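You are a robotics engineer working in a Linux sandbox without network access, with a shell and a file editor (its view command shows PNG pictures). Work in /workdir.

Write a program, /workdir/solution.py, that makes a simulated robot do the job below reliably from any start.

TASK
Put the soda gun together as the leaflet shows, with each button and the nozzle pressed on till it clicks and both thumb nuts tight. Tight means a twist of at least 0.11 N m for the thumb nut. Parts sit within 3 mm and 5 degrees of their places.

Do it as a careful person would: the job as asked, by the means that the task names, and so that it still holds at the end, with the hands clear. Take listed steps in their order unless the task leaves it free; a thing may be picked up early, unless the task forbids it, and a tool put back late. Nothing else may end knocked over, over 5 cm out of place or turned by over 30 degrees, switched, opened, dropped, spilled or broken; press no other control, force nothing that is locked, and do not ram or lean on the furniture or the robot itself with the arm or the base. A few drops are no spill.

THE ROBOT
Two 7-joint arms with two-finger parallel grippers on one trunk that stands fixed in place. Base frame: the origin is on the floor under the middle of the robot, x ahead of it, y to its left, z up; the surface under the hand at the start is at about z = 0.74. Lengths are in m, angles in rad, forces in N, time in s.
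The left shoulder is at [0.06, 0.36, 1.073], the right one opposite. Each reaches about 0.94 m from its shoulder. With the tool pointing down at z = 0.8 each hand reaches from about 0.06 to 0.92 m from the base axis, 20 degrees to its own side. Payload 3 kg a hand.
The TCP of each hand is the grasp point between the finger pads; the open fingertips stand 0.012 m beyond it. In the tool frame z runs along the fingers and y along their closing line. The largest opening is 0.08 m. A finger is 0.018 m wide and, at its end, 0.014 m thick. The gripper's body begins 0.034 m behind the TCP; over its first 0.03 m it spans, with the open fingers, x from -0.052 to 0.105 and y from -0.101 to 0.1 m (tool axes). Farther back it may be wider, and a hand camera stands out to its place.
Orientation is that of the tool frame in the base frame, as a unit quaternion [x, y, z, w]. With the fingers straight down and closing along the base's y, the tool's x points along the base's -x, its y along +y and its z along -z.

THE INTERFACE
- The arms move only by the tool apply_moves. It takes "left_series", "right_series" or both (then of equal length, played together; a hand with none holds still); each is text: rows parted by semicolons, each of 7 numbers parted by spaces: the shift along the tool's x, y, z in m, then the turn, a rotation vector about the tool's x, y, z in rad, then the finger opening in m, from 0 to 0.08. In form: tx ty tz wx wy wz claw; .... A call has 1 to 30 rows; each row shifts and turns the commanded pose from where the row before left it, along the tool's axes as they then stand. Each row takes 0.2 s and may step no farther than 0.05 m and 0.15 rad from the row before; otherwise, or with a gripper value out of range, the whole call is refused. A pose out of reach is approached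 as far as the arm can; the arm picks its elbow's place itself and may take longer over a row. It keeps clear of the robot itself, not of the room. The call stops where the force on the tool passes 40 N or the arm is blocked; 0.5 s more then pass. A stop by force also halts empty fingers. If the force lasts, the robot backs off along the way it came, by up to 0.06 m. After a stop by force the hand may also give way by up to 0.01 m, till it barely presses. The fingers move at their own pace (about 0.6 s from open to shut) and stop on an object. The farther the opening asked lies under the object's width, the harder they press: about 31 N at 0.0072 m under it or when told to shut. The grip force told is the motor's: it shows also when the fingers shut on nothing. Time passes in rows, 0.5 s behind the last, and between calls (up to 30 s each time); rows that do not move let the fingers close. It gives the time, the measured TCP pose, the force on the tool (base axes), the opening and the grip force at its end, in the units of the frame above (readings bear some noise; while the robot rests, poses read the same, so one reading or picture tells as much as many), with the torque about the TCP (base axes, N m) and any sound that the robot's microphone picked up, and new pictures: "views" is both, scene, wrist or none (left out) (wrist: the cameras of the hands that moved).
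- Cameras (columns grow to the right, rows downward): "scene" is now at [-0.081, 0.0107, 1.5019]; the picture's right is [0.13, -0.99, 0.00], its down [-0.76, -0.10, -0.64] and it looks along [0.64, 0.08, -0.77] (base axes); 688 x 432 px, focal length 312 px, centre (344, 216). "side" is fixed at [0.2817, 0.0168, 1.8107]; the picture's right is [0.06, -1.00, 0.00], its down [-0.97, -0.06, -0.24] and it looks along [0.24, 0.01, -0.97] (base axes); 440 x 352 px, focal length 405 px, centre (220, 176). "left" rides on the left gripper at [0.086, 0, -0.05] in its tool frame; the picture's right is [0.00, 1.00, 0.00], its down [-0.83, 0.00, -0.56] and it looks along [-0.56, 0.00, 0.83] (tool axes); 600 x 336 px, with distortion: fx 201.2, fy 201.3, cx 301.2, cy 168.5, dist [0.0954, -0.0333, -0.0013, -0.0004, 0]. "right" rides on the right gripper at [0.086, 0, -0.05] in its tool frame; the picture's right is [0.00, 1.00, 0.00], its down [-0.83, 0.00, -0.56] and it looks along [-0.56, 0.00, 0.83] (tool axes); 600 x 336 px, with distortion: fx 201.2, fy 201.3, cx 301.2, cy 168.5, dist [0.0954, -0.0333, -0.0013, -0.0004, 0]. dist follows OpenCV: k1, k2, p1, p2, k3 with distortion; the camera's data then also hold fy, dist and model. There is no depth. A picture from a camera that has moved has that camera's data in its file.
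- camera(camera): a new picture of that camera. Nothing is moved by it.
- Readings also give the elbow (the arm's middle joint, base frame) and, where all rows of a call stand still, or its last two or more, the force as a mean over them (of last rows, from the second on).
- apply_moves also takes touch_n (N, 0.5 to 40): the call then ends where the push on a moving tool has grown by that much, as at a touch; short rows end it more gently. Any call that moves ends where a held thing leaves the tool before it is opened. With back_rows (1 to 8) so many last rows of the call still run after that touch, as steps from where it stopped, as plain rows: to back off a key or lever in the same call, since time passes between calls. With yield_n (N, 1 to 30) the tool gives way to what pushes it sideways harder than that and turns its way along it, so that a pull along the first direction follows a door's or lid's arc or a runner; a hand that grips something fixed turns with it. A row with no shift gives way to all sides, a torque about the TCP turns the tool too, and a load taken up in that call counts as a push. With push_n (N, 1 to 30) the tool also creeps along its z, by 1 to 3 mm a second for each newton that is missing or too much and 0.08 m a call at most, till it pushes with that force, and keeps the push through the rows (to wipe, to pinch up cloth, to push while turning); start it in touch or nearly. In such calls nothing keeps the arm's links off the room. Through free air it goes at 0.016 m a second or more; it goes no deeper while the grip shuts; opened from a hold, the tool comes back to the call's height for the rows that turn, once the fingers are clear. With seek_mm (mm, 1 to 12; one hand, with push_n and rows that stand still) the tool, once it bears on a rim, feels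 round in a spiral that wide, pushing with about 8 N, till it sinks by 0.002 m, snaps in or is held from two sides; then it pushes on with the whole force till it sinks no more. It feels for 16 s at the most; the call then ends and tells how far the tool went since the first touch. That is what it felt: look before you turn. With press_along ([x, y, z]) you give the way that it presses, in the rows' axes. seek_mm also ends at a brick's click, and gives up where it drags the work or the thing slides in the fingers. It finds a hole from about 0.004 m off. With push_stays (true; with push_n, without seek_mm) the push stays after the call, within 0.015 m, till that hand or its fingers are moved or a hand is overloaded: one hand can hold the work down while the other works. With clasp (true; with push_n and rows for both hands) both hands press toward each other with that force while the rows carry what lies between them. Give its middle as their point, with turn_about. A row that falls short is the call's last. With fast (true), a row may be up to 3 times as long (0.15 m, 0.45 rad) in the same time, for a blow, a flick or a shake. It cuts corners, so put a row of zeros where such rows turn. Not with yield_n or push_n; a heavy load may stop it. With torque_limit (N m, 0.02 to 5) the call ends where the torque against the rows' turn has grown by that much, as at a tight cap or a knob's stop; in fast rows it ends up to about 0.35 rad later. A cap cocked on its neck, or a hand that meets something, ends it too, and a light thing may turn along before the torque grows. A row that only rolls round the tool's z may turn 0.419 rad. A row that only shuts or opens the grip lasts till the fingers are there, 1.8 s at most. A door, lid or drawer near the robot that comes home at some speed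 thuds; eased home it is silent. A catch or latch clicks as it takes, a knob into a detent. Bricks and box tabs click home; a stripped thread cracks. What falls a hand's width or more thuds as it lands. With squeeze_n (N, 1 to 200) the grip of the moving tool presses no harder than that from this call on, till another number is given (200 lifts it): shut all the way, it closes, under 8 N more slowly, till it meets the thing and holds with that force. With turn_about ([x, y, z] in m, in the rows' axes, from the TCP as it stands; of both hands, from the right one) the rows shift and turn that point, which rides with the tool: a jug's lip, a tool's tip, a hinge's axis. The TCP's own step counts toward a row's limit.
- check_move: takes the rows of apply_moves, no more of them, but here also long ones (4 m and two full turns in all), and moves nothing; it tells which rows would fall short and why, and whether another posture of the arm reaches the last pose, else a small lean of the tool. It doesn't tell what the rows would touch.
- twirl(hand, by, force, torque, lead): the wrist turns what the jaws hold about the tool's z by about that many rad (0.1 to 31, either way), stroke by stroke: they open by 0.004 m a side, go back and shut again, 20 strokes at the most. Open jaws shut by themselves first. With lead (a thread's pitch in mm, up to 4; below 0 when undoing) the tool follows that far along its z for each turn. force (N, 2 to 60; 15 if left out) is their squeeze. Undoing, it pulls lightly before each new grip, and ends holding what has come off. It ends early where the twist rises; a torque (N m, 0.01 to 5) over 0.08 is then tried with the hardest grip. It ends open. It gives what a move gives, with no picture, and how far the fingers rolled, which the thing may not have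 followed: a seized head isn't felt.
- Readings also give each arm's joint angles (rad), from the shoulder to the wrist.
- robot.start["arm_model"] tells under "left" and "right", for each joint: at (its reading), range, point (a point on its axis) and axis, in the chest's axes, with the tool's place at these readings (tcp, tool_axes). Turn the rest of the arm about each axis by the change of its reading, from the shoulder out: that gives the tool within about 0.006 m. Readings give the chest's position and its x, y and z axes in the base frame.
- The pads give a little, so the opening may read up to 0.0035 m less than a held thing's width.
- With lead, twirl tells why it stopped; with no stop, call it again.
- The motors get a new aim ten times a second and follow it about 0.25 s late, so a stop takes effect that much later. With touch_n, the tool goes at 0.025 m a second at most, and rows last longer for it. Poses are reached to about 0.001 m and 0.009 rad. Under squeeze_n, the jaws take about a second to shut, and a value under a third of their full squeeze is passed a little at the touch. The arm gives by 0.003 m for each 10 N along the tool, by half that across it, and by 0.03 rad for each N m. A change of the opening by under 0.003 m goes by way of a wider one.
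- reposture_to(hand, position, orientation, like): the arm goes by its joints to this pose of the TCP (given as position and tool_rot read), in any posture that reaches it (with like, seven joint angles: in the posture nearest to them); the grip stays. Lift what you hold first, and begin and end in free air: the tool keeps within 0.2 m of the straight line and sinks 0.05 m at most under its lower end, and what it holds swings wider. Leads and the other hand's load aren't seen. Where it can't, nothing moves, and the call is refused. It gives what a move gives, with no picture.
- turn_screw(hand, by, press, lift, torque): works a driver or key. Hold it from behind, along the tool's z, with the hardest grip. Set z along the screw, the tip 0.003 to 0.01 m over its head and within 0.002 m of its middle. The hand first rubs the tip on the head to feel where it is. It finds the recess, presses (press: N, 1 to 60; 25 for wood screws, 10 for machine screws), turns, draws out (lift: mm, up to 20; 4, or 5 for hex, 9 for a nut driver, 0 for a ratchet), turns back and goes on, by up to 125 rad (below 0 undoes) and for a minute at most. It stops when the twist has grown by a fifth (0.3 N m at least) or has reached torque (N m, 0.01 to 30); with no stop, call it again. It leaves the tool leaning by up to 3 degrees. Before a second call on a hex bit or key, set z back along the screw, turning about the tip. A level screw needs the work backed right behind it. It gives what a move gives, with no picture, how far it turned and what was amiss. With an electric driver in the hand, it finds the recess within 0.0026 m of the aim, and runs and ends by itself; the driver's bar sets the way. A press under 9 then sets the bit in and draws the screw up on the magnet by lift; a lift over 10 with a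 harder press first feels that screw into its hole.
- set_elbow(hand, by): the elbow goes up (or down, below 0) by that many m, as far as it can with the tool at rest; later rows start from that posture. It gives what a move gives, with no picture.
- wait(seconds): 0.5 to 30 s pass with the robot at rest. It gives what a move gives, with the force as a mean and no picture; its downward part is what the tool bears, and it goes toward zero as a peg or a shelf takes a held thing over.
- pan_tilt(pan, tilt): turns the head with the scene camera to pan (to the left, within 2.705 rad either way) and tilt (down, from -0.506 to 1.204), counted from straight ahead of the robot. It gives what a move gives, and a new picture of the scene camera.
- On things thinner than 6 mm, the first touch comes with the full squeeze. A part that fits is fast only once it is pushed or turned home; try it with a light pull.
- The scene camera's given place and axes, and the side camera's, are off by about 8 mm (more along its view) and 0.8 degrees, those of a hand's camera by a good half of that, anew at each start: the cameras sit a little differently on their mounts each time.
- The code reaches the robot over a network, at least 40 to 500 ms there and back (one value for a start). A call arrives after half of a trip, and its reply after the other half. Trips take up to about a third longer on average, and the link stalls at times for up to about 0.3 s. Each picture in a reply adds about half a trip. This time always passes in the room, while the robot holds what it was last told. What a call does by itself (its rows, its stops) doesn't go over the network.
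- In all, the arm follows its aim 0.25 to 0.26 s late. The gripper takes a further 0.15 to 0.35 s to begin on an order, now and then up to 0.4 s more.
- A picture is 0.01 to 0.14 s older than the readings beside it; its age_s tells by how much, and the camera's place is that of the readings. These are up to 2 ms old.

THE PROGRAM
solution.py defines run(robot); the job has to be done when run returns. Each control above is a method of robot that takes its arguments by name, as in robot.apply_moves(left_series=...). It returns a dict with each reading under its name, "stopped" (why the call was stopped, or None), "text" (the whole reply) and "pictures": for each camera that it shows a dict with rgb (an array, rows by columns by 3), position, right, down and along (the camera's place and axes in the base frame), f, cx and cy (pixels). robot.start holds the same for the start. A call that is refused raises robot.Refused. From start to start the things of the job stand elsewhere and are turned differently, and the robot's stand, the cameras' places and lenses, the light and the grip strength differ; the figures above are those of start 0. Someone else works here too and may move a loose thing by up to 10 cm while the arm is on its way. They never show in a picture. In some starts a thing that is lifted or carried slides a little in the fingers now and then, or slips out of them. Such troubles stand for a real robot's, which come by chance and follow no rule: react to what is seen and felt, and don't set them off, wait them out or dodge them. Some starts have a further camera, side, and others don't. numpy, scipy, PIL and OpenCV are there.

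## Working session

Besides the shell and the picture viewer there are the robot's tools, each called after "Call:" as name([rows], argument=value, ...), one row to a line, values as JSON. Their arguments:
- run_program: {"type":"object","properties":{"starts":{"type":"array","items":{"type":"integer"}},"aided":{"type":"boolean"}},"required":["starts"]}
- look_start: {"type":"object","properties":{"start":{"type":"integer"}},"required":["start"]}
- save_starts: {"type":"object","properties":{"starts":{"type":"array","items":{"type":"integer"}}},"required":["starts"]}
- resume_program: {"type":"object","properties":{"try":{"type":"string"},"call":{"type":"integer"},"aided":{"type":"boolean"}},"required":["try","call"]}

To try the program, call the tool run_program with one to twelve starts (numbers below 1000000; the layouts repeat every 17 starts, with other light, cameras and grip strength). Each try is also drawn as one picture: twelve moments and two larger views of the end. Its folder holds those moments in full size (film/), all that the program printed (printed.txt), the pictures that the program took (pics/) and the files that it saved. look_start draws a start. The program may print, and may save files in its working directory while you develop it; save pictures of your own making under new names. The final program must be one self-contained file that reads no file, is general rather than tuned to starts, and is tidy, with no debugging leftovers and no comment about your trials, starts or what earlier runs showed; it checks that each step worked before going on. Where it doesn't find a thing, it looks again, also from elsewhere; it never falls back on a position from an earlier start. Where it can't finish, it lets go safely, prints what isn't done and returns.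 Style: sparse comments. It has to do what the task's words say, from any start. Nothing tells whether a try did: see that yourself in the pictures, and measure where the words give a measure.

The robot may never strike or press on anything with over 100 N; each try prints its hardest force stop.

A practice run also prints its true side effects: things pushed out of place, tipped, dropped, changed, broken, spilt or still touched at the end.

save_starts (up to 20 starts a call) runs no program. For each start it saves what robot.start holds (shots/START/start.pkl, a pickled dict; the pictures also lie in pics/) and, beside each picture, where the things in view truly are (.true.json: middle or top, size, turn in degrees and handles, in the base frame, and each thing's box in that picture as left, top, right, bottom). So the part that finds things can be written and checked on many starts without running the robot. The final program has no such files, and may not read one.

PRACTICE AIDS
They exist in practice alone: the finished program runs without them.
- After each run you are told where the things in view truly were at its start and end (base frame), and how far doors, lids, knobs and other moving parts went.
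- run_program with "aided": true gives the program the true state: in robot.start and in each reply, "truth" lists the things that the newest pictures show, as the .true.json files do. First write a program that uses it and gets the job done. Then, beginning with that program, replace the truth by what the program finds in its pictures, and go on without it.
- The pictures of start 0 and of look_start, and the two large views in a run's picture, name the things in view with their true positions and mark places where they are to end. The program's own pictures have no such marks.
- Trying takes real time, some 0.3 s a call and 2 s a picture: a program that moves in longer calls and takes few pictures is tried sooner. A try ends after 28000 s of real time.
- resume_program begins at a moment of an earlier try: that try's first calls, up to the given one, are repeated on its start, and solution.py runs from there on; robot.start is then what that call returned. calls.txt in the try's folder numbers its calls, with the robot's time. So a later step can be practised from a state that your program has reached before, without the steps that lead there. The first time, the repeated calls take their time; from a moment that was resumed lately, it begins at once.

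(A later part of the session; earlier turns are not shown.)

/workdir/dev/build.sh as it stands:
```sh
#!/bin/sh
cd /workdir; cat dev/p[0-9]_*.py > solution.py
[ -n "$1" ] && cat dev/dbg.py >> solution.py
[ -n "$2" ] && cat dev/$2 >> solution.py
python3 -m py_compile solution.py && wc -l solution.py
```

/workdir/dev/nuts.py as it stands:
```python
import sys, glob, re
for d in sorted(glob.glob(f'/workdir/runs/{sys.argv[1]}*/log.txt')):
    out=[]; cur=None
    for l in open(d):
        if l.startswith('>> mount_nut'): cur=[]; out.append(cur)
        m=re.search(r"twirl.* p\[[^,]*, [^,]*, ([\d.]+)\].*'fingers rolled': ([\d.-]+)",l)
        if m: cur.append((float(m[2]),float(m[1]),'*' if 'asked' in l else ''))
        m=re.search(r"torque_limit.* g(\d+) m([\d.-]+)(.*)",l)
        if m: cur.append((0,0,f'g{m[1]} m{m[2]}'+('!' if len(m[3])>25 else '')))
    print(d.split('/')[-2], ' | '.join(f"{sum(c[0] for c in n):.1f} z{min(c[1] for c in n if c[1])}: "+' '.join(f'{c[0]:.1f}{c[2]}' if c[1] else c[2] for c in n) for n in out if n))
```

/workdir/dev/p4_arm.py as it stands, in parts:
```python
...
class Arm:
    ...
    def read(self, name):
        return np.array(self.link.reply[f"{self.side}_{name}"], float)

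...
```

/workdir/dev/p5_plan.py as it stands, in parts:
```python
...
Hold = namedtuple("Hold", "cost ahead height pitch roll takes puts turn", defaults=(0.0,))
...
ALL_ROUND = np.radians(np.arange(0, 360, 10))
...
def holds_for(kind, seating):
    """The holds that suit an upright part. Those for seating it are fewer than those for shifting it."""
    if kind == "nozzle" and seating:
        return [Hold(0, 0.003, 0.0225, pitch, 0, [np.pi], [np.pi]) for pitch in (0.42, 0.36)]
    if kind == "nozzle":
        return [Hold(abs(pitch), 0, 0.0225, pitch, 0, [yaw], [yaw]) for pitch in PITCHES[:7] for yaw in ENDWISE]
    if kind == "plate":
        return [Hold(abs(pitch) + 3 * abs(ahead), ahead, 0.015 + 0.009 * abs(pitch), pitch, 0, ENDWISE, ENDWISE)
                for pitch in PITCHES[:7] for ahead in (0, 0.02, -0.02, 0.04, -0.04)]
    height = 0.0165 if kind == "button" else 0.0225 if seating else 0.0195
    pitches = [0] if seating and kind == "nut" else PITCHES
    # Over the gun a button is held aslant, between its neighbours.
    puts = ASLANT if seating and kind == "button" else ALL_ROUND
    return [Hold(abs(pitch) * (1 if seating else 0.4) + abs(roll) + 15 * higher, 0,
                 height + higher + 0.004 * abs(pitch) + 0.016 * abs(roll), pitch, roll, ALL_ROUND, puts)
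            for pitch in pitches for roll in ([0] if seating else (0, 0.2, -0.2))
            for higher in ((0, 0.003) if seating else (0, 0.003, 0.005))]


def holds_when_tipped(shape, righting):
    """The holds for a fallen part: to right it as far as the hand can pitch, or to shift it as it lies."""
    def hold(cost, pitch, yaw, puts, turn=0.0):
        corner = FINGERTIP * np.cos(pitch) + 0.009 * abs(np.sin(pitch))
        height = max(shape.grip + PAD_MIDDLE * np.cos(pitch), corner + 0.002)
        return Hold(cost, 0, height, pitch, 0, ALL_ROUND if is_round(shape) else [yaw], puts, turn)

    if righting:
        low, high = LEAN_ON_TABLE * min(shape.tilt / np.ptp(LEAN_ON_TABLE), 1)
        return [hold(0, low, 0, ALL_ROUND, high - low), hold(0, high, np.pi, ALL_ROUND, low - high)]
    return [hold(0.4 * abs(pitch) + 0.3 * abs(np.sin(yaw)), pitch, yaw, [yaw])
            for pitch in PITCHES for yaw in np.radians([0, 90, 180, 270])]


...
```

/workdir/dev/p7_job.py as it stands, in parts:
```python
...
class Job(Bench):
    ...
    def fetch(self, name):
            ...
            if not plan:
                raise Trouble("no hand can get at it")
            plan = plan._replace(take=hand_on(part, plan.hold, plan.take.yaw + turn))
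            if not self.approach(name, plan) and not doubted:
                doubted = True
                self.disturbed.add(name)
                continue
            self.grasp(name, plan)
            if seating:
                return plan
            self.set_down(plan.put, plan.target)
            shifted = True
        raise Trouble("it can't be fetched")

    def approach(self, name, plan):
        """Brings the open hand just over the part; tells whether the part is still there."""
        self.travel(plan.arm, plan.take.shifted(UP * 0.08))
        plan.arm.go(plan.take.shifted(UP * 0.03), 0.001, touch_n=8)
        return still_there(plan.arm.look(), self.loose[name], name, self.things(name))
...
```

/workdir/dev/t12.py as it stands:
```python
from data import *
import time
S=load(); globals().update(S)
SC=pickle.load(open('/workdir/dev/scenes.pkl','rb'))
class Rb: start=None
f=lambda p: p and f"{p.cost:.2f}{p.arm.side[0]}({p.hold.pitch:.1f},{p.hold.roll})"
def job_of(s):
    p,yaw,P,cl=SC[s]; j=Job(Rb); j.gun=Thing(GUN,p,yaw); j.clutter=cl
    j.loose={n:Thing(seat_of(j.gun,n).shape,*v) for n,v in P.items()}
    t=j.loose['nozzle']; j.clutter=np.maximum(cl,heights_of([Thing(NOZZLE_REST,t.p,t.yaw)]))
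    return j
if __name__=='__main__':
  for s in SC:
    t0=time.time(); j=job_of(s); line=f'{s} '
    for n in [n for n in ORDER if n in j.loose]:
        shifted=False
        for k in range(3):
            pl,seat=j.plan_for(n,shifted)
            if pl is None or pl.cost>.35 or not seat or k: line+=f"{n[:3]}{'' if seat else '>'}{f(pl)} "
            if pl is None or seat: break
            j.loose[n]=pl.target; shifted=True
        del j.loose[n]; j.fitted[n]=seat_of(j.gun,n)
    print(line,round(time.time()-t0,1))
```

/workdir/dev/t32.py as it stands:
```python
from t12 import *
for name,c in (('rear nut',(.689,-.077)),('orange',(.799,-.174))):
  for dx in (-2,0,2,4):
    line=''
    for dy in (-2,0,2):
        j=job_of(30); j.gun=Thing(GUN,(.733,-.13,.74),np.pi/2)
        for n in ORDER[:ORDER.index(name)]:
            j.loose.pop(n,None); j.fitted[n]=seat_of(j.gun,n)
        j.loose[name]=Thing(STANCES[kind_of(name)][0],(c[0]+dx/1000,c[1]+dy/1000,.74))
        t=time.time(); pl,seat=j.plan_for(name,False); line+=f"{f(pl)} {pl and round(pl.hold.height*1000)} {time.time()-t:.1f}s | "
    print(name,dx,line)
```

```bash
cd /workdir/dev; python3 - <<'EOF'
p='p5_plan.py'; s=open(p).read()
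old=s[s.index("    return [Hold(abs(pitch) * (1 if seating"):s.index("def holds_when_tipped")]
new='''    if seating:
        options = product(pitches, [0], [0], (0, 0.003))
    else:
        options = product(pitches, (0, 0.2, -0.2), (0, 0.004, -0.004), (0, 0.003, 0.005))
    return [Hold(abs(pitch) * (1 if seating else 0.4) + abs(roll) + 25 * abs(ahead) + 15 * higher, ahead,
                 height + higher + 0.004 * abs(pitch) + 0.016 * abs(roll), pitch, roll, ALL_ROUND, puts)
            for pitch, roll, ahead, higher in options]


'''
open(p,'w').write(s.replace(old,new))
EOF
python3 t32.py; python3 t12.py; head -30 t22.py
```

```text
rear nut -2 0.74r(0.4,0) 26 9.5s | 0.68r(0.4,0) 26 9.3s | 0.68r(0.4,0) 26 9.4s | 
rear nut 0 0.81r(0.4,0) 26 10.0s | 0.74r(0.4,0) 26 9.5s | 0.73r(0.4,0) 26 9.2s | 
rear nut 2 0.85r(0.4,0) 26 9.3s | 0.78r(0.4,0) 26 9.5s | 0.78r(0.4,0) 26 9.7s | 
rear nut 4 0.94r(0.4,0) 26 9.9s | 0.94r(0.4,0) 26 8.9s | 0.94r(0.4,0) 26 8.1s | 
orange -2 0.70r(-0.1,0) 22 6.8s | 0.73r(-0.1,0) 22 7.1s | 0.76r(0.0,-0.2) 25 7.1s | 
orange 0 0.84r(0.0,-0.2) 25 6.8s | 0.83r(0.0,-0.2) 25 6.8s | 0.82r(-0.1,0) 22 7.0s | 
orange 2 0.82r(-0.1,0) 22 7.2s | 0.85r(0.1,0) 22 7.7s | 0.87r(0.0,-0.2) 25 8.1s | 
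orange 4 0.92r(0.1,0) 20 7.7s | 0.94r(0.1,0) 20 7.6s | 0.87r(0.1,0) 22 7.9s | 
17 noz0.36l(0.4,0)  1.8
18 red0.47l(0.3,0) gre0.50r(0.1,0) whi0.37l(0.2,0) ora>0.17l(0.1,0) ora0.12r(0.0,0) noz0.42l(0.4,0)  3.2
19 gre0.51l(-0.2,0) noz0.35l(0.4,0)  2.7
20 fro>0.10r(0.0,0) fro0.13l(0.0,0) rea>0.11l(0.0,0) rea0.29r(0.0,0)  2.4
21 blu>0.15l(0.0,0) blu0.12r(0.0,0) fro>0.34r(0.3,0) fro0.15r(0.0,0) noz0.40l(0.4,0)  5.2
22 ora0.40r(0.1,0) noz0.37l(0.4,0)  2.1
23 ora0.45l(0.0,0) noz0.44l(0.4,0)  2.3
24 noz0.43l(0.4,0)  1.8
25 rea>0.63r(-0.6,0) rea0.13r(0.0,0) noz0.41l(0.4,0)  12.1
26 blu>0.76l(-0.4,0.2) blu0.11r(0.0,0) noz0.44l(0.4,0)  9.2
27 noz0.42l(0.4,0)  2.1
28 fro0.40l(0.0,0) rea0.41r(0.0,0) noz0.37l(0.4,0)  2.2
29 noz0.48l(0.4,0)  2.5
30 yel0.73r(-0.2,0) rea>0.81r(0.4,0) rea0.11r(0.0,0) noz0.42l(0.4,0)  13.9
31 noz0.36l(0.4,0)  2.2
32 noz0.41l(0.4,0)  1.9
33 ora>0.52l(0.1,-0.2) ora0.17r(0.0,0) noz0.41l(0.4,0)  8.5
from data import *
import time
S=load(); S['DEBUG']=len(sys.argv)>1; globals().update(S)
print({k:[is_round(s) for s in v] for k,v in STANCES.items()})
cases=pickle.load(open('/workdir/dev/stances.pkl','rb'))
seen=set(); bad=0
for c in cases:
    key=(c['run'],tuple(c['t']['centre']))
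    if key in seen: continue
    seen.add(key)
    vs=[View(e['pic'],e['width'],e['mount']) for e in c['es'][:2]]
    x,y,z=c['t']['centre']; t0=time.time()
    gun=Thing(GUN,*c['gun']); sp=.1 if c['name']=='nozzle' else .03
    th=find_part(vs,c['name'],[gun],np.zeros(GRID.shape[:2]),grid_over((x-sp,x+sp),(y-sp,y+sp)),True)
    if th is None: print(c['run'],c['name'],c['t']['tilt'],'NOT FOUND'); continue
    tt=abs(c['t']['tilt']-90) if c['name']=='nozzle' else c['t']['tilt']
    ok=abs(np.degrees(th.shape.tilt)-tt)<5; bad+=not ok
    print(c['run'][2:].replace('_start','/'),c['name'],tt,'' if ok else 'BAD %d'%np.degrees(th.shape.tilt),'e%.1f z%.1f'%(gap(th.p,c['t']['centre'])*1e3,(th.p[2]-TABLE)*1e3),end=' | ')
print(bad)
```

```bash
cd /workdir/dev; python3 t22.py 2>&1 | tail -32 | cut -c1-160; python3 t29.py | awk '{print $1,$3,$4,$5,$6,$7,$8,$9,$10,$11,$12,$13}' | tr '\n' ';' | cut -c1-1500
```

```text
{'button': [np.True_, np.False_, np.True_], 'nut': [np.True_, np.False_, np.False_, np.True_], 'plate': [np.False_], 'nozzle': [np.False_, np.True_, np.True_]}
6/17 white 95  e3.7 z0.0 | 6/17 orange 95  e2.7 z-0.0 | 6/17 front nut 90  e4.7 z-0.0 | 6/17 rear nut 90  e5.8 z-0.0 | 6/20 yellow 180  e0.9 z0.0 | 6/20 white 1
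6/22 orange 95  e4.4 z0.0 | 6/22 front nut 180  e1.3 z0.0 | 6/22 rear nut 62  e4.8 z0.0 | 6/27 red 95  e2.8 z-0.0 | 6/27 green 95  e4.8 z-0.0 | 6/27 blue 0  e0.
start19 [ 0.1 -0.2 0.1] 101 t0 a0.50    ;start20 [-0.6 0.7 0.1] 114 t0 a0.57     ;start25 [1. 0.5 0.1] 115 t0 a0.56     ;start26 [ 0.7 -0.1 0.1] 96 t0 a0.44    ;start29 [0.7 0.2 0.1] 117 t0 a0.44     ;start30 [-0.4 -0.8 0.1] 110 t0 a0.52     ;start34 [ 0.7 -0.2 0.1] 111 t0 a0.49    ;start35 [-0.5 0.4 0.1] 111 t0 a0.54     ;start38 [-0.5 0.4 0.1] 94 t0 a0.67     ;start41 [0. 0.5 0.1] 129 t0 a0.48     ;start45 [-0.5 0.3 0.1] 53 t0 a0.60     ;start47 [-0.9 -0.5 0.1] 111 t0 a0.61     ;start48 [-0.9 -0.5 0.1] 117 t0 a0.54     ;start49 [-0.6 -0.1 0.1] 105 t0 a0.61     ;start50 [-0.4 -0.2 0.1] 101 t0 a0.53     ;start53 [-0.2 0.5 0.1] 101 t0 a0.61     ;start53 [-1.8 -1.8 -0. ] 105 t0 a0.34    ;start53 [-0.2 -0.8 -0. ] 169 t0 a0.68    ;start53 [ 0.3 -0.5 0. ] 170 t0 a0.67   ;start54 [0.6 0.9 0.1] 114 t0 a0.52     ;start56 [-0.2 -0. 0.1] 86 t0 a0.56     ;start56 [0. 0.1 0.1] 179 t0 a0.46     ;start56 [0.2 0.1 0.1] 180 t0 a0.50     ;start57 [ 0.3 -0.5 0.1] 59 t0 a0.60    ;start57 [1. 0.1 0.1] 60 t0 a0.55     ;start57 [ 0.2 -0.4 0.1] 59 t0 a0.61    ;start59 [0.8 0.2 0.1] 114 t0 a0.48     ;start61 [ 0.1 -0. 0.1] 65 t0 a0.64    ;start64 [-0.2 0.7 0.1] 110 t0 a0.52     ;start65 [ 0.3 -0.5 0.1] 118 t0 a0.48    ;
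```

```bash
cd /workdir/dev; python3 t22.py 2>&1 | tail -n +2 | tr '|' '\n' | grep -E 'BAD|NOT|^ *[0-9]+$'; python3 t26.py 024_start64 | tail -3 | cut -c1-300; cd ..; sh dev/build.sh dbg
```

```text
 016_start22 white 95 NOT FOUND
 0
learn (229, 248) 22.5
[ 733.61 -129.09  740.  ] 90.16 {'nozzle': [765.1, 125.2], 'plate': [515.8, -247.4], 'red': [411.1, 43.6], 'green': [505.4, 44.9], 'blue': [485.6, -67.4], 'yellow': [807.8, -33.8], 'white': [745.3, 54.2], 'orange': [800.1, -173.2], 'front nut': [658.8, 33.4], 'rear nut': [689.8, -76.8]} 3640.2143988
plan (229, 248) 0.3
1228 solution.py
```

Call:
run_program(starts=[73,74,81,70,71,72,76,77,79,80,68,84])

```text
start 73: the program ran to its end; ended at 942 s after 280 calls; force stops 0; side effects: none; picture: runs/026_start73/film.png
truly, at the start (base frame, m): button plate middle [0.44, -0.092, 0.744], turned 71.0 degrees; red button middle [0.566, 0.122, 0.748], turned -32.0 degrees; green button middle [0.509, 0.257, 0.748], turned -45.0 degrees; blue button middle [0.615, 0.167, 0.748], turned 178.0 degrees; yellow button middle [0.635, 0.272, 0.748], turned -157.0 degrees; white button middle [0.752, 0.137, 0.748], turned 8.0 degrees; orange button middle [0.598, -0.019, 0.748], turned -114.0 degrees; thumb nut middle [0.815, 0.186, 0.75], turned 139.0 degrees; thumb nut middle [0.724, -0.21, 0.75], turned 109.0 degrees; nozzle middle [0.768, 0.3, 0.765], turned 168.0 degrees; yellow dasher middle [0.573, 0.493, 0.776], turned 90.0 degrees; dust cap middle [0.658, 0.505, 0.75], turned 90.0 degrees; red dasher middle [0.573, 0.551, 0.776], turned 90.0 degrees; nozzle rest middle [0.767, 0.291, 0.747], turned -94.0 degrees; dust cap middle [0.718, 0.505, 0.75], turned 90.0 degrees; drying block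 middle [0.573, 0.58, 0.75], turned -90.0 degrees
truly, at the end (base frame, m): button plate middle [0.684, 0.02, 0.81], turned 90.0 degrees; red button middle [0.696, 0.046, 0.816], turned -73.0 degrees; green button middle [0.696, 0.02, 0.816], turned -57.0 degrees; blue button middle [0.696, -0.006, 0.816], turned 168.0 degrees; yellow button middle [0.67, 0.046, 0.816], turned -170.0 degrees; white button middle [0.67, 0.02, 0.816], turned 58.0 degrees; orange button middle [0.67, -0.006, 0.816], turned -82.0 degrees; thumb nut middle [0.683, 0.075, 0.825], turned 110.0 degrees; thumb nut middle [0.683, -0.035, 0.825], turned 146.0 degrees; nozzle middle [0.683, 0.115, 0.787], turned -2.0 degrees; yellow dasher middle [0.573, 0.493, 0.776], turned 90.0 degrees
The soda gun is assembled.
gun [682.5, 19.6] 89.91 cpu 24

start 74: the program ran to its end; ended at 954 s after 289 calls; force stops 0; side effects: none; picture: runs/026_start74/film.png
truly, at the start (base frame, m): button plate middle [0.453, -0.31, 0.744], turned -70.0 degrees; red button middle [0.357, 0.183, 0.748], turned -78.0 degrees; green button middle [0.708, 0.17, 0.748], turned -11.0 degrees; blue button middle [0.448, 0.105, 0.748], turned -133.0 degrees; yellow button middle [0.534, 0.097, 0.748], turned -24.0 degrees; white button middle [0.503, 0.197, 0.748], turned 42.0 degrees; orange button middle [0.721, 0.005, 0.748], turned -81.0 degrees; thumb nut middle [0.42, -0.187, 0.75], turned -70.0 degrees; thumb nut middle [0.349, 0.006, 0.75], turned -18.0 degrees; nozzle middle [0.639, 0.11, 0.765], turned 141.0 degrees; nozzle rest middle [0.635, 0.103, 0.747], turned -121.0 degrees; yellow dasher middle [0.523, 0.443, 0.776], turned 90.0 degrees
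truly, at the end (base frame, m): button plate middle [0.633, -0.031, 0.81], turned -90.0 degrees; red button middle [0.646, -0.004, 0.816], turned -87.0 degrees; green button middle [0.646, -0.03, 0.816], turned -45.0 degrees; blue button middle [0.646, -0.056, 0.816], turned -125.0 degrees; yellow button middle [0.62, -0.004, 0.816], turned -20.0 degrees; white button middle [0.62, -0.03, 0.816], turned 37.0 degrees; orange button middle [0.62, -0.056, 0.816], turned 17.0 degrees; thumb nut middle [0.633, -0.085, 0.825], turned -99.0 degrees; thumb nut middle [0.633, 0.025, 0.825], turned -28.0 degrees; nozzle middle [0.633, 0.065, 0.787], turned -11.0 degrees; yellow dasher middle [0.523, 0.443, 0.776], turned 90.0 degrees; red dasher middle [0.523, 0.501, 0.776], turned 90.0 degrees; purple dasher middle [0.523, 0.559, 0.776], turned 90.0 degrees; drying block middle [0.523, 0.53, 0.75], turned -90.0 degrees
The soda gun is assembled.
gun [632.0, -29.8] 89.93 cpu 25

start 81: the program ran to its end; ended at 1564 s after 642 calls; force stops 0; side effects: none; picture: runs/026_start81/film.png
truly, at the start (base frame, m): button plate middle [0.515, -0.248, 0.744], turned -59.0 degrees; red button middle [0.41, 0.044, 0.748], turned -38.0 degrees; green button middle [0.506, 0.045, 0.748], turned 91.0 degrees; blue button middle [0.484, -0.068, 0.748], turned 30.0 degrees; yellow button middle [0.807, -0.035, 0.748], turned -18.0 degrees; white button middle [0.745, 0.052, 0.748], turned 123.0 degrees; orange button middle [0.799, -0.174, 0.748], turned 100.0 degrees; thumb nut middle [0.689, -0.078, 0.75], turned 139.0 degrees; thumb nut middle [0.658, 0.033, 0.75], turned 40.0 degrees; nozzle middle [0.765, 0.124, 0.765], turned -167.0 degrees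; nozzle rest middle [0.768, 0.115, 0.747], turned -69.0 degrees; yellow dasher middle [0.623, 0.343, 0.776], turned 90.0 degrees; dust cap middle [0.708, 0.355, 0.75], turned 90.0 degrees; red dasher middle [0.623, 0.401, 0.776], turned 90.0 degrees; dust cap middle [0.768, 0.355, 0.75], turned 90.0 degrees; dust cap middle [0.708, 0.415, 0.75], turned 90.0 degrees
truly, at the end (base frame, m): button plate middle [0.733, -0.131, 0.81], turned -90.0 degrees; red button middle [0.746, -0.104, 0.816], turned -39.0 degrees; green button middle [0.746, -0.13, 0.816], turned 76.0 degrees; blue button middle [0.746, -0.156, 0.816], turned 22.0 degrees; yellow button middle [0.72, -0.104, 0.816], turned -150.0 degrees; white button middle [0.72, -0.13, 0.816], turned 120.0 degrees; orange button middle [0.72, -0.156, 0.816], turned 114.0 degrees; thumb nut middle [0.689, -0.078, 0.75], turned 139.0 degrees; thumb nut middle [0.73, -0.044, 0.751], turned 88.0 degrees; nozzle middle [0.765, 0.124, 0.765], turned -167.0 degrees; red dasher middle [0.623, 0.401, 0.776], turned 90.0 degrees; yellow dasher middle [0.623, 0.343, 0.776], turned 90.0 degrees; purple dasher middle [0.623, 0.459, 0.776], turned 90.0 degrees
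front nut: the right arm was stopped: stopped in row 8 (right hand): the held thing left the tool; the commanded pose is now the measured one
front nut: no hand can get at it
front nut: no hand can get at it
front nut: no hand can get at it
front nut: no hand can get at it
front nut: no hand can get at it
Stopped: the front nut can't be fitted
Not done: front nut, rear nut, nozzle
gun [733.6, -129.8] 90.0 cpu 168

start 70: the program ran to its end; ended at 985 s after 365 calls; force stops 0; side effects: none; picture: runs/026_start70/film.png
truly, at the start (base frame, m): button plate middle [0.696, -0.252, 0.744], turned -37.0 degrees; red button middle [0.491, 0.177, 0.748], turned 142.0 degrees; green button middle [0.77, 0.117, 0.748], turned 55.0 degrees; blue button middle [0.555, 0.14, 0.748], turned -62.0 degrees; yellow button middle [0.583, 0.256, 0.748], turned 28.0 degrees; white button middle [0.586, 0.363, 0.748], turned -154.0 degrees; orange button middle [0.528, -0.001, 0.748], turned -70.0 degrees; thumb nut middle [0.614, 0.036, 0.75], turned -108.0 degrees; thumb nut middle [0.691, 0.159, 0.75], turned -23.0 degrees; nozzle middle [0.723, 0.255, 0.765], turned -177.0 degrees; nozzle rest middle [0.724, 0.246, 0.747], turned -79.0 degrees; yellow dasher middle [0.623, 0.493, 0.776], turned 90.0 degrees; leaflet middle [0.91, 0.117, 0.873], turned -93.0 degrees; red dasher middle [0.623, 0.551, 0.776], turned 90.0 degrees; dust cap middle [0.708, 0.505, 0.75], turned 90.0 degrees
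truly, at the end (base frame, m): button plate middle [0.733, 0.021, 0.81], turned -90.0 degrees; red button middle [0.746, 0.046, 0.816], turned 141.0 degrees; green button middle [0.746, 0.02, 0.816], turned -110.0 degrees; blue button middle [0.746, -0.006, 0.816], turned -71.0 degrees; yellow button middle [0.72, 0.046, 0.816], turned 11.0 degrees; white button middle [0.72, 0.02, 0.816], turned 147.0 degrees; orange button middle [0.72, -0.006, 0.816], turned -74.0 degrees; thumb nut middle [0.733, -0.035, 0.825], turned -111.0 degrees; thumb nut middle [0.733, 0.075, 0.825], turned -39.0 degrees; nozzle middle [0.733, 0.116, 0.787], turned 20.0 degrees
The soda gun is assembled.
gun [732.3, 20.2] 89.83 cpu 33

start 71: the program ran to its end; ended at 1008 s after 480 calls; force stops 3, the hardest at 40 N; side effects: none; picture: runs/026_start71/film.png
truly, at the start (base frame, m): button plate middle [0.577, -0.021, 0.744], turned -23.0 degrees; red button middle [0.848, 0.22, 0.748], turned 34.0 degrees; green button middle [0.576, 0.141, 0.748], turned -97.0 degrees; blue button middle [0.692, 0.071, 0.748], turned 176.0 degrees; yellow button middle [0.669, 0.286, 0.748], turned -98.0 degrees; white button middle [0.853, 0.344, 0.748], turned -116.0 degrees; orange button middle [0.733, 0.154, 0.748], turned -53.0 degrees; thumb nut middle [0.683, 0.154, 0.75], turned -160.0 degrees; thumb nut middle [0.614, -0.304, 0.75], turned 64.0 degrees; nozzle middle [0.761, 0.242, 0.765], turned -164.0 degrees; yellow dasher middle [0.673, 0.493, 0.776], turned 90.0 degrees; nozzle rest middle [0.765, 0.234, 0.747], turned -67.0 degrees; red dasher middle [0.673, 0.551, 0.776], turned 90.0 degrees; dust cap middle [0.758, 0.505, 0.75], turned 90.0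 degrees; drying block middle [0.673, 0.58, 0.75], turned -90.0 degrees; purple dasher middle [0.673, 0.609, 0.776], turned 90.0 degrees
truly, at the end (base frame, m): button plate middle [0.784, 0.02, 0.81], turned -90.0 degrees; red button middle [0.796, 0.046, 0.816], turned 8.0 degrees; green button middle [0.796, 0.02, 0.816], turned -102.0 degrees; blue button middle [0.796, -0.006, 0.816], turned 168.0 degrees; yellow button middle [0.77, 0.046, 0.816], turned -110.0 degrees; white button middle [0.77, 0.02, 0.816], turned -149.0 degrees; orange button middle [0.77, -0.006, 0.816], turned -105.0 degrees; thumb nut middle [0.783, 0.075, 0.83], turned 166.0 degrees; thumb nut middle [0.614, -0.304, 0.75], turned 64.0 degrees; nozzle middle [0.761, 0.242, 0.765], turned -164.0 degrees
front nut: it does not go onto the stud
front nut: the left arm was stopped: stopped in row 2 (left hand): the held thing left the tool; the commanded pose is now the measured one
front nut: the left arm was stopped: stopped in row 2 (left hand): the held thing left the tool; the commanded pose is now the measured one
front nut: the left arm was stopped: stopped in row 2 (left hand): the force on the tool passed its limit at 40 N (the readings are from after the stop); the commanded pose is now the measured one
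front nut: the left arm was stopped: stopped in row 2 (left hand): the force on the tool passed its limit at 40 N (the readings are from after the stop); the commanded pose is now the measured one
front nut: the left arm was stopped: stopped in row 2 (left hand): the force on the tool passed its limit at 40 N (the readings are from after the stop); the commanded pose is now the measured one
Stopped: the front nut can't be fitted
Stopped: the left arm was stopped: stopped in row 2 (left hand): the held thing left the tool; the commanded pose is now the measured one
Not done: front nut, rear nut, nozzle
gun [782.7, 19.1] 89.98 cpu 82

start 72: the program ran to its end; ended at 1012 s after 360 calls; force stops 0; side effects: none; picture: runs/026_start72/film.png
truly, at the start (base frame, m): button plate middle [0.515, -0.119, 0.744], turned -29.0 degrees; red button middle [0.761, 0.051, 0.748], turned -114.0 degrees; green button middle [0.599, 0.057, 0.748], turned -120.0 degrees; blue button middle [0.561, 0.116, 0.748], turned -44.0 degrees; yellow button middle [0.756, 0.288, 0.748], turned 141.0 degrees; white button middle [0.505, 0.126, 0.748], turned 86.0 degrees; orange button middle [0.625, -0.025, 0.748], turned 1.0 degrees; thumb nut middle [0.625, -0.15, 0.75], turned -94.0 degrees; thumb nut middle [0.66, -0.111, 0.75], turned -1.0 degrees; nozzle middle [0.776, 0.211, 0.765], turned 176.0 degrees; yellow dasher middle [0.623, 0.393, 0.776], turned 90.0 degrees; red dasher middle [0.623, 0.451, 0.776], turned 90.0 degrees; dust cap middle [0.708, 0.405, 0.75], turned 90.0 degrees; purple dasher middle [0.623, 0.509, 0.776], turned 90.0 degrees; drying block middle [0.623, 0.48, 0.75], turned -90.0 degrees; dust cap middle [0.708, 0.465, 0.75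], turned 90.0 degrees
truly, at the end (base frame, m): button plate middle [0.734, -0.08, 0.81], turned 90.0 degrees; red button middle [0.746, -0.054, 0.816], turned -90.0 degrees; green button middle [0.746, -0.08, 0.816], turned -146.0 degrees; blue button middle [0.746, -0.106, 0.816], turned -84.0 degrees; yellow button middle [0.72, -0.054, 0.816], turned 137.0 degrees; white button middle [0.72, -0.08, 0.816], turned 85.0 degrees; orange button middle [0.72, -0.106, 0.816], turned 50.0 degrees; thumb nut middle [0.733, -0.135, 0.825], turned -102.0 degrees; thumb nut middle [0.733, -0.025, 0.825], turned 10.0 degrees; nozzle middle [0.734, 0.016, 0.787], turned 22.0 degrees; yellow dasher middle [0.623, 0.393, 0.776], turned 90.0 degrees; red dasher middle [0.623, 0.451, 0.776], turned 90.0 degrees
The soda gun is assembled.
gun [732.4, -79.5] 90.03 cpu 34

start 76: the program ran to its end; ended at 950 s after 356 calls; force stops 0; side effects: none; picture: runs/026_start76/film.png
truly, at the start (base frame, m): button plate middle [0.561, -0.222, 0.744], turned 126.0 degrees; red button middle [0.678, 0.044, 0.748], turned 122.0 degrees; green button middle [0.459, 0.004, 0.748], turned -177.0 degrees; blue button middle [0.418, 0.092, 0.748], turned 64.0 degrees; yellow button middle [0.411, 0.006, 0.748], turned -11.0 degrees; white button middle [0.551, -0.006, 0.748], turned 54.0 degrees; orange button middle [0.532, 0.202, 0.748], turned 87.0 degrees; thumb nut middle [0.646, 0.003, 0.75], turned 99.0 degrees; thumb nut middle [0.539, -0.094, 0.75], turned 24.0 degrees; nozzle middle [0.611, 0.149, 0.765], turned -163.0 degrees; nozzle rest middle [0.615, 0.141, 0.747], turned -66.0 degrees; yellow dasher middle [0.573, 0.393, 0.776], turned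 90.0 degrees; red dasher middle [0.573, 0.451, 0.776], turned 90.0 degrees; dust cap middle [0.658, 0.405, 0.75], turned 90.0 degrees; drying block middle [0.573, 0.48, 0.75], turned -90.0 degrees; purple dasher middle [0.573, 0.509, 0.776], turned 90.0 degrees
truly, at the end (base frame, m): button plate middle [0.683, -0.08, 0.81], turned -90.0 degrees; red button middle [0.696, -0.054, 0.816], turned 128.0 degrees; green button middle [0.696, -0.08, 0.816], turned -151.0 degrees; blue button middle [0.696, -0.106, 0.816], turned 76.0 degrees; yellow button middle [0.67, -0.054, 0.816], turned -25.0 degrees; white button middle [0.67, -0.08, 0.816], turned 67.0 degrees; orange button middle [0.67, -0.106, 0.816], turned 75.0 degrees; thumb nut middle [0.683, -0.025, 0.825], turned 84.0 degrees; thumb nut middle [0.683, -0.135, 0.825], turned -13.0 degrees; nozzle middle [0.683, 0.015, 0.787], turned -171.0 degrees; yellow dasher middle [0.573, 0.393, 0.776], turned 90.0 degrees; red dasher middle [0.573, 0.451, 0.776], turned 90.0 degrees; purple dasher middle [0.573, 0.509, 0.776], turned 90.0 degrees; drying block middle [0.573, 0.48, 0.75], turned -90.0 degrees
The soda gun is assembled.
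gun [682.5, -79.8] 89.96 cpu 31

start 77: the program ran to its end; ended at 1010 s after 345 calls; force stops 0; side effects: none; picture: runs/026_start77/film.png
truly, at the start (base frame, m): button plate middle [0.439, -0.29, 0.744], turned -123.0 degrees; red button middle [0.596, -0.006, 0.748], turned 113.0 degrees; green button middle [0.588, -0.09, 0.748], turned -98.0 degrees; blue button middle [0.785, -0.042, 0.748], turned 135.0 degrees; yellow button middle [0.616, 0.041, 0.748], turned 130.0 degrees; white button middle [0.664, -0.18, 0.748], turned -124.0 degrees; orange button middle [0.445, -0.049, 0.748], turned -73.0 degrees; thumb nut middle [0.708, -0.375, 0.75], turned -97.0 degrees; thumb nut middle [0.626, -0.136, 0.75], turned -159.0 degrees; nozzle middle [0.683, 0.111, 0.765], turned 177.0 degrees; nozzle rest middle [0.683, 0.102, 0.747], turned -85.0 degrees; yellow dasher middle [0.623, 0.343, 0.776], turned 90.0 degrees; dust cap middle [0.708, 0.355, 0.75], turned 90.0 degrees; dust cap middle [0.768, 0.355, 0.75], turned 90.0 degrees; red dasher middle [0.623, 0.401, 0.776], turned 90.0 degrees; leaflet middle [0.966, -0.044, 0.873], turned -91.0 degrees
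truly, at the end (base frame, m): button plate middle [0.733, -0.13, 0.81], turned -90.0 degrees; red button middle [0.746, -0.104, 0.816], turned 119.0 degrees; green button middle [0.746, -0.13, 0.816], turned -40.0 degrees; blue button middle [0.746, -0.156, 0.816], turned -25.0 degrees; yellow button middle [0.72, -0.104, 0.816], turned 123.0 degrees; white button middle [0.72, -0.13, 0.816], turned -126.0 degrees; orange button middle [0.72, -0.156, 0.816], turned -87.0 degrees; thumb nut middle [0.733, -0.185, 0.825], turned 159.0 degrees; thumb nut middle [0.733, -0.075, 0.825], turned -153.0 degrees; nozzle middle [0.732, -0.034, 0.787], turned -97.0 degrees; red dasher middle [0.623, 0.401, 0.776], turned 90.0 degrees; yellow dasher middle [0.623, 0.343, 0.776], turned 90.0 degrees; purple dasher middle [0.623, 0.459, 0.776], turned 90.0 degrees
The soda gun is assembled.
gun [732.5, -129.6] 89.99 cpu 33

start 79: the program ran to its end; ended at 1255 s after 466 calls; force stops 0; side effects: none; picture: runs/026_start79/film.png
truly, at the start (base frame, m): button plate middle [0.57, -0.108, 0.744], turned -73.0 degrees; red button middle [0.676, 0.319, 0.748], turned -38.0 degrees; green button middle [0.756, 0.203, 0.748], turned 144.0 degrees; blue button middle [0.738, 0.261, 0.748], turned 78.0 degrees; yellow button middle [0.804, 0.298, 0.748], turned -141.0 degrees; white button middle [0.518, 0.224, 0.748], turned 136.0 degrees; orange button middle [0.498, 0.387, 0.748], turned 121.0 degrees; thumb nut middle [0.802, 0.103, 0.75], turned 130.0 degrees; thumb nut middle [0.67, -0.1, 0.75], turned 150.0 degrees; nozzle middle [0.737, 0.143, 0.765], turned 135.0 degrees; yellow dasher middle [0.623, 0.493, 0.776], turned 90.0 degrees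; nozzle rest middle [0.732, 0.136, 0.747], turned -127.0 degrees; red dasher middle [0.623, 0.551, 0.776], turned 90.0 degrees; dust cap middle [0.708, 0.505, 0.75], turned 90.0 degrees; drying block middle [0.623, 0.58, 0.75], turned -90.0 degrees
truly, at the end (base frame, m): button plate middle [0.733, 0.02, 0.81], turned -90.0 degrees; red button middle [0.746, 0.046, 0.816], turned -59.0 degrees; green button middle [0.746, 0.02, 0.816], turned -170.0 degrees; blue button middle [0.746, -0.006, 0.816], turned 61.0 degrees; yellow button middle [0.72, 0.046, 0.816], turned -164.0 degrees; white button middle [0.72, 0.02, 0.816], turned 129.0 degrees; orange button middle [0.72, -0.006, 0.816], turned 63.0 degrees; thumb nut middle [0.733, 0.075, 0.825], turned 173.0 degrees; thumb nut middle [0.733, -0.035, 0.825], turned 69.0 degrees; nozzle middle [0.734, 0.116, 0.787], turned -6.0 degrees
rear nut: the right arm was stopped: stopped in row 1 (right hand): the held thing left the tool; the commanded pose is now the measured one
The soda gun is assembled.
gun [732.7, 19.8] 90.03 cpu 50

start 80: the program ran to its end; ended at 4557 s after 1854 calls; force stops 0; side effects: none; picture: runs/026_start80/film.png
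truly, at the start (base frame, m): button plate middle [0.475, -0.258, 0.744], turned 167.0 degrees; red button middle [0.586, -0.114, 0.748], turned -85.0 degrees; green button middle [0.585, -0.268, 0.748], turned 24.0 degrees; blue button middle [0.597, -0.157, 0.748], turned -100.0 degrees; yellow button middle [0.526, 0.135, 0.748], turned 134.0 degrees; white button middle [0.79, 0.063, 0.748], turned -151.0 degrees; orange button middle [0.582, 0.145, 0.748], turned -137.0 degrees; thumb nut middle [0.801, -0.107, 0.75], turned -53.0 degrees; thumb nut middle [0.671, -0.365, 0.75], turned 173.0 degrees; nozzle middle [0.583, 0.034, 0.765], turned -162.0 degrees; nozzle rest middle [0.587, 0.026, 0.747], turned -64.0 degrees; yellow dasher middle [0.573, 0.393, 0.776], turned 90.0 degrees; leaflet middle [0.951, -0.051, 0.873], turned -87.0 degrees
truly, at the end (base frame, m): button plate middle [0.684, -0.08, 0.81], turned -90.0 degrees; red button middle [0.696, -0.054, 0.816], turned -19.0 degrees; green button middle [0.696, -0.08, 0.816], turned 66.0 degrees; blue button middle [0.696, -0.106, 0.816], turned -99.0 degrees; yellow button middle [0.67, -0.054, 0.816], turned 121.0 degrees; white button middle [0.67, -0.08, 0.816], turned 175.0 degrees; orange button middle [0.67, -0.106, 0.816], turned -145.0 degrees; thumb nut middle [0.683, -0.025, 0.825], turned -176.0 degrees; thumb nut middle [0.683, -0.135, 0.825], turned 137.0 degrees; nozzle middle [0.69, 0.056, 0.767], turned -93.0 degrees; yellow dasher middle [0.573, 0.393, 0.776], turned 90.0 degrees; red dasher middle [0.573, 0.451, 0.776], turned 90.0 degrees; purple dasher middle [0.573, 0.509, 0.776], turned 90.0 degrees; drying block middle [0.573, 0.48, 0.75], turned -90.0 degrees
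plate: the right arm was stopped: stopped in row 7 (right hand): the held thing left the tool; the commanded pose is now the measured one
nozzle: the left arm was stopped: stopped in row 1 (left hand): the held thing left the tool; the commanded pose is now the measured one
nozzle: it can't be fetched
nozzle: it can't be fetched
nozzle: it can't be fetched
nozzle: it can't be fetched
nozzle: it can't be fetched
Stopped: the nozzle can't be fitted
Not done: nozzle
gun [682.3, -80.3] 90.02 cpu 498

start 68: the program ran to its end; ended at 1072 s after 349 calls; force stops 0; side effects: none; picture: runs/026_start68/film.png
truly, at the start (base frame, m): button plate middle [0.462, -0.129, 0.744], turned 44.0 degrees; red button middle [0.605, 0.223, 0.748], turned -165.0 degrees; green button middle [0.584, 0.318, 0.748], turned -169.0 degrees; blue button middle [0.399, 0.192, 0.748], turned -44.0 degrees; yellow button middle [0.61, 0.161, 0.748], turned 143.0 degrees; white button middle [0.568, -0.019, 0.748], turned -17.0 degrees; orange button middle [0.761, 0.128, 0.748], turned 58.0 degrees; thumb nut middle [0.504, 0.139, 0.75], turned 176.0 degrees; thumb nut middle [0.598, -0.077, 0.75], turned 75.0 degrees; nozzle middle [0.683, 0.234, 0.765], turned -167.0 degrees; nozzle rest middle [0.686, 0.225, 0.747], turned -70.0 degrees; leaflet middle [0.932, -0.13, 0.873], turned -86.0 degrees; yellow dasher middle [0.573, 0.493, 0.776], turned 90.0 degrees; dust cap middle [0.658, 0.505, 0.75], turned 90.0 degrees; red dasher middle [0.573, 0.551, 0.776], turned 90.0 degrees
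truly, at the end (base frame, m): button plate middle [0.684, 0.02, 0.81], turned 90.0 degrees; red button middle [0.696, 0.046, 0.816], turned 169.0 degrees; green button middle [0.696, 0.02, 0.816], turned 169.0 degrees; blue button middle [0.696, -0.006, 0.816], turned -43.0 degrees; yellow button middle [0.67, 0.046, 0.816], turned 107.0 degrees; white button middle [0.67, 0.02, 0.816], turned -72.0 degrees; orange button middle [0.67, -0.006, 0.816], turned 113.0 degrees; thumb nut middle [0.683, 0.075, 0.825], turned 146.0 degrees; thumb nut middle [0.683, -0.035, 0.825], turned 86.0 degrees; nozzle middle [0.683, 0.115, 0.787], turned -118.0 degrees; yellow dasher middle [0.573, 0.493, 0.776], turned 90.0 degrees
white: the left arm was stopped: stopped in row 7 (left hand): the held thing left the tool; the commanded pose is now the measured one
The soda gun is assembled.
gun [682.3, 20.0] 89.86 cpu 39

start 84: the program ran to its end; ended at 928 s after 290 calls; force stops 0; side effects: none; picture: runs/026_start84/film.png
truly, at the start (base frame, m): button plate middle [0.486, -0.066, 0.744], turned 14.0 degrees; red button middle [0.787, 0.247, 0.748], turned -57.0 degrees; green button middle [0.62, -0.17, 0.748], turned -179.0 degrees; blue button middle [0.751, 0.053, 0.748], turned 62.0 degrees; yellow button middle [0.475, 0.048, 0.748], turned -96.0 degrees; white button middle [0.7, 0.275, 0.748], turned 102.0 degrees; orange button middle [0.77, -0.007, 0.748], turned -177.0 degrees; thumb nut middle [0.574, -0.166, 0.75], turned -44.0 degrees; thumb nut middle [0.614, 0.011, 0.75], turned 36.0 degrees; nozzle middle [0.657, 0.15, 0.765], turned -177.0 degrees; nozzle rest middle [0.658, 0.141, 0.747], turned -80.0 degrees; yellow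 dasher middle [0.573, 0.393, 0.776], turned 90.0 degrees; dust cap middle [0.658, 0.405, 0.75], turned 90.0 degrees; dust cap middle [0.718, 0.405, 0.75], turned 90.0 degrees; red dasher middle [0.573, 0.451, 0.776], turned 90.0 degrees; dust cap middle [0.658, 0.465, 0.75], turned 90.0 degrees
truly, at the end (base frame, m): button plate middle [0.682, -0.081, 0.81], turned 90.0 degrees; red button middle [0.696, -0.054, 0.816], turned -77.0 degrees; green button middle [0.696, -0.08, 0.816], turned -128.0 degrees; blue button middle [0.696, -0.106, 0.816], turned 104.0 degrees; yellow button middle [0.67, -0.054, 0.816], turned -91.0 degrees; white button middle [0.67, -0.08, 0.816], turned 106.0 degrees; orange button middle [0.67, -0.106, 0.816], turned 63.0 degrees; thumb nut middle [0.683, -0.135, 0.825], turned -59.0 degrees; thumb nut middle [0.683, -0.025, 0.825], turned 30.0 degrees; nozzle middle [0.683, 0.015, 0.787], turned -160.0 degrees; yellow dasher middle [0.573, 0.393, 0.776], turned 90.0 degrees; red dasher middle [0.573, 0.451, 0.776], turned 90.0 degrees; purple dasher middle [0.573, 0.509, 0.776], turned 90.0 degrees; drying block middle [0.573, 0.48, 0.75], turned -90.0 degrees
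The soda gun is assembled.
gun [683.4, -79.1] 89.85 cpu 26
```

```bash
cd /workdir
sed -n '/>> grasp front nut/,$p' runs/026_start71/log.txt | sed -E "s/ j-?[0-9.]+ e-?[0-9.]+//; s/; the commanded.*//" | grep -n '' | sed -n '1,500p' | awk '/mount_nut/{c++} c>=1' | head -24 | cut -c1-260; grep -E 'plan_for front' runs/026_start71/log.txt | grep '<<' | cut -c1-170; python3 dev/nuts.py 026 | cut -c1-170
```

```text
4:>> mount_nut
5:#245 t476 l apply 4  p[686.8, 153.0, 142.1] F[0.1, -0.3, 0.0] w20.6 g34 m0.0  
6:#246 t479 l apply 8  p[782.0, 75.7, 138.3] F[-0.1, 0.4, 0.2] w20.6 g34 m0.03  
7:#247 t480 l apply 2  p[782.3, 74.4, 127.1] F[0.5, -0.1, 0.5] w20.6 g34 m0.0  
8:#248 t482 l apply 2 {'touch_n': 6} p[783.0, 74.8, 108.9] F[0.3, -0.2, -0.6] w20.6 g35 m-0.03  
9:#249 t486 l apply 3 {'push_n': 8, 'seek_mm': 3} p[783.6, 74.6, 103.9] F[-0.1, -0.3, 1.0] w20.6 g34 m-0.02 {'the left tool went since the first touch': [0.0, 0.0, -0.0001]}  row 3 (left hand): it sank and bears again, or is held from two sides
10:!! mount_nut it does not go onto the stud
11:#250 t487 l apply 3  p[783.6, 74.6, 103.9] F[0.7, -0.9, -1.2] w20.6 g34 m-0.02  
12:>> set_down
13:#251 t488 l apply 2  p[785.1, 76.1, 143.5] F[0.0, -0.6, -1.1] w0.0 g26 m0.0  stopped in row 2 (left hand): the held thing left the tool
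14:!! set_down the left arm was stopped: stopped in row 2 (left hand): the held thing left the tool
15:#252 t490 l apply 3  p[784.9, 76.2, 144.6] F[0.0, 0.0, -0.3] w0.0 g26 m0.03  
16:>> search front nut
17:#253 t492 l apply 3  p[723.0, 99.1, 175.0] F[-0.5, -0.3, 0.1] w0.0 g27 m-0.02  
18:#254 t495 l repos 1  p[400.5, 390.4, 409.6] F[-0.4, -0.5, 0.0] w0.0 g26 m0.03  
19:#255 t498 r apply 11  p[520.4, -247.9, 290.0] F[-0.1, 0.3, -0.7] w80.1 g0 m0.03  
20:#256 t499 r apply 1 {'views': 'wrist'} p[520.4, -248.1, 290.0] F[-0.3, 0.0, -0.6] w80.1 g0 m0.02  
21:#257 t501 r apply 7  p[518.4, -20.8, 288.4] F[-0.7, 0.1, -0.4] w80.1 g0 m0.02  
22:#258 t502 r apply 1 {'views': 'wrist'} p[518.4, -21.0, 288.3] F[0.2, 0.0, 0.3] w80.1 g0 m-0.01  
23:#259 t505 r apply 7  p[680.5, -40.1, 290.1] F[-0.1, -0.1, -1.0] w80.1 g0 m-0.01  
24:#260 t506 r apply 1 {'views': 'wrist'} p[680.4, -40.2, 290.3] F[0.2, 0.9, -0.5] w80.1 g0 m0.01  
25:#261 t508 r apply 7  p[680.0, -249.2, 286.4] F[-0.9, 0.3, 0.5] w80.1 g0 m0.0  
26:#262 t509 r apply 1 {'views': 'wrist'} p[680.0, -249.2, 286.4] F[0.7, -0.6, 0.1] w80.1 g0 m0.0  
27:#263 t510 r apply 3  p[638.9, -257.1, 317.4] F[-0.4, 0.3, 1.0] w80.1 g0 m0.01  
<< plan_for front nut cost 0.05 left (0.0, 0.0225, 0.0, 0.0, 0.0) take [682.8, 153.8, 22.5] 6.08 put [782.7, 74.1, 97.5] 5.58 direct True
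<< plan_for front nut cost 0.17 left (0.0, 0.0225, 0.0, 0.0, 0.0) take [782.8, 74.2, 102.4] 5.06 put [782.7, 74.1, 97.5] 5.58 direct True
<< plan_for front nut cost 0.17 left (0.0, 0.0225, 0.0, 0.0, 0.0) take [782.9, 74.2, 102.5] 5.10 put [782.7, 74.1, 97.5] 5.58 direct True
<< plan_for front nut cost 0.17 left (0.0, 0.0225, 0.0, 0.0, 0.0) take [782.8, 74.4, 102.3] 5.03 put [782.7, 74.1, 97.5] 5.58 direct True
<< plan_for front nut cost 0.17 left (0.0, 0.0225, 0.0, 0.0, 0.0) take [782.7, 74.2, 102.4] 5.07 put [782.7, 74.1, 97.5] 5.58 direct True
026_start68 37.4 z99.1: 13.0 13.0 11.2* 0.2* g34 m0.1 | 38.0 z96.9: 13.0 13.0 12.0* 0.0* g34 m0.12
026_start70 38.3 z99.2: 13.0 13.0 11.9* 0.4* g33 m0.04 | 37.8 z97.5: 13.0 13.0 11.8* 0.0* g32 m0.17
026_start71 
026_start72 38.2 z97.4: 13.0 13.0 12.1* 0.0* g42 m0.12 | 38.1 z98.3: 13.0 13.0 12.1* 0.0* g42 m0.2
026_start73 37.4 z99.0: 13.0 13.0 11.4* 0.0* g22 m0.04 | 38.4 z97.5: 13.0 13.0 12.0* 0.4* g22 m0.0
026_start74 38.4 z99.9: 13.0 13.0 12.1* 0.3* g36 m0.14 | 38.2 z97.0: 13.0 13.0 11.9* 0.3* g35 m0.12
026_start76 37.8 z97.9: 13.0 13.0 11.5* 0.3* g30 m0.14 | 38.2 z98.3: 13.0 13.0 12.2* 0.0* g30 m0.13
026_start77 37.8 z97.9: 13.0 13.0 11.7* 0.0* g45 m0.17 | 38.0 z97.5: 13.0 13.0 11.8* 0.2* g45 m0.34
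026_start79 37.3 z99.5: 13.0 13.0 11.2* 0.0* g29 m0.15 | 37.7 z96.6: 13.0 13.0 11.6* 0.0* g29 m0.18
026_start80 38.1 z97.6: 13.0 13.0 12.1* 0.0* g31 m0.13 | 37.4 z96.9: 13.0 13.0 11.3* 0.0* g31 m0.2
026_start81 
026_start84 37.9 z99.3: 13.0 13.0 11.9* 0.0* g25 m0.14 | 38.1 z97.8: 13.0 13.0 12.1* 0.0* g26 m0.13
```

```bash
cd /workdir; sed -n '/>> plan_for nozzle/,$p' runs/026_start80/log.txt | grep -E '^<<|^!!' | head -24 | cut -c1-150; echo; sed -n '/>> mount_nut/,$p' runs/026_start81/log.txt | sed -E "s/ j-?[0-9.]+ e-?[0-9.]+//; s/; the commanded.*//" | grep -E '^<<|^!!|left the' | head -8 | cut -c1-150;  grep -A4 '>> mount_nut' runs/026_start81/log.txt | cut -c1-100
```

```text
<< plan_for nozzle cost 0.48 left (0.003, 0.0225, 0.36, 0.0, 0.0) take [583.1, 32.4, 32.1] 5.15 put [682.3, 13.5, 54.0] 4.71 direct True
<< sight True [582.7, 33.1, 9.6] yaw 116 tilt 0
<< approach nozzle True
!! mount_nozzle the left arm was stopped: stopped in row 1 (left hand): the held thing left the tool; the commanded pose is now the measured one
<< search [254.4, -114.1, -0.0] yaw 87 tilt 0
<< plan_for nozzle cost 0.57 right (0.0, 0.0225, -0.3, 0.0, 0.0) take [254.5, -112.6, 22.5] 1.52 put [504.0, 1.5, 22.5] 1.57 direct False
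<< sight False 
<< search [254.5, -116.3, -0.0] yaw 87 tilt 0
<< plan_for nozzle cost 0.60 right (0.0, 0.0225, -0.3, 0.0, 0.0) take [254.5, -114.8, 22.5] 1.52 put [504.0, 1.5, 22.5] 1.57 direct False
<< sight False 
<< search [254.7, -115.5, -0.0] yaw 87 tilt 0
<< plan_for nozzle cost 0.59 right (0.0, 0.0225, -0.3, 0.0, 0.0) take [254.8, -114.1, 22.5] 1.52 put [504.0, 1.5, 22.5] 1.57 direct False
<< sight False 
<< search [254.2, -117.3, -0.0] yaw 90 tilt 0
<< plan_for nozzle cost 0.64 right (0.0, 0.0225, -0.3, 0.0, 0.0) take [254.2, -115.8, 22.5] 1.57 put [504.0, 1.5, 22.5] 1.57 direct False
<< sight False 
<< search [254.6, -115.5, -0.0] yaw 87 tilt 0
<< plan_for nozzle cost 0.59 right (0.0, 0.0225, -0.3, 0.0, 0.0) take [254.7, -114.1, 22.5] 1.52 put [504.0, 1.5, 22.5] 1.57 direct False
<< sight False 
<< search [260.0, -126.7, 9.6] yaw -86 tilt 0
<< plan_for nozzle None direct True
<< sight False 
<< search [259.8, -126.6, 9.6] yaw -87 tilt 0
<< plan_for nozzle None direct True

#246 t546 r apply 8  p[733.1, -75.8, 138.2] F[0.0, -0.7, 0.4] w0.0 g26 m-0.01 {'heard': 'thud'} stopped in row 8 (right hand): the held thing left the
!! mount_nut the right arm was stopped: stopped in row 8 (right hand): the held thing left the tool
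<< search [735.9, -43.7, -0.0] yaw -3 tilt 90
<< plan_for front nut None direct False
<< sight True [735.6, -45.3, -0.0] yaw -4 tilt 90
<< plan_for front nut None direct False
<< sight False 
<< search [735.3, -44.2, -0.0] yaw -9 tilt 90
>> mount_nut
#245 t543 r apply 4  p[657.3, 30.0, 141.8] F[0.8, -0.5, 0.0] w20.6 g34 m-0.02 j0.2 e-0.23  
#246 t546 r apply 8  p[733.1, -75.8, 138.2] F[0.0, -0.7, 0.4] w0.0 g26 m-0.01 j0.1 e-0.26 {'heard': 
!! mount_nut the right arm was stopped: stopped in row 8 (right hand): the held thing left the tool;
#247 t547 r apply 3  p[733.0, -75.5, 138.0] F[0.0, 0.4, 1.0] w0.0 g26 m-0.02 j0.1 e-0.26  
```

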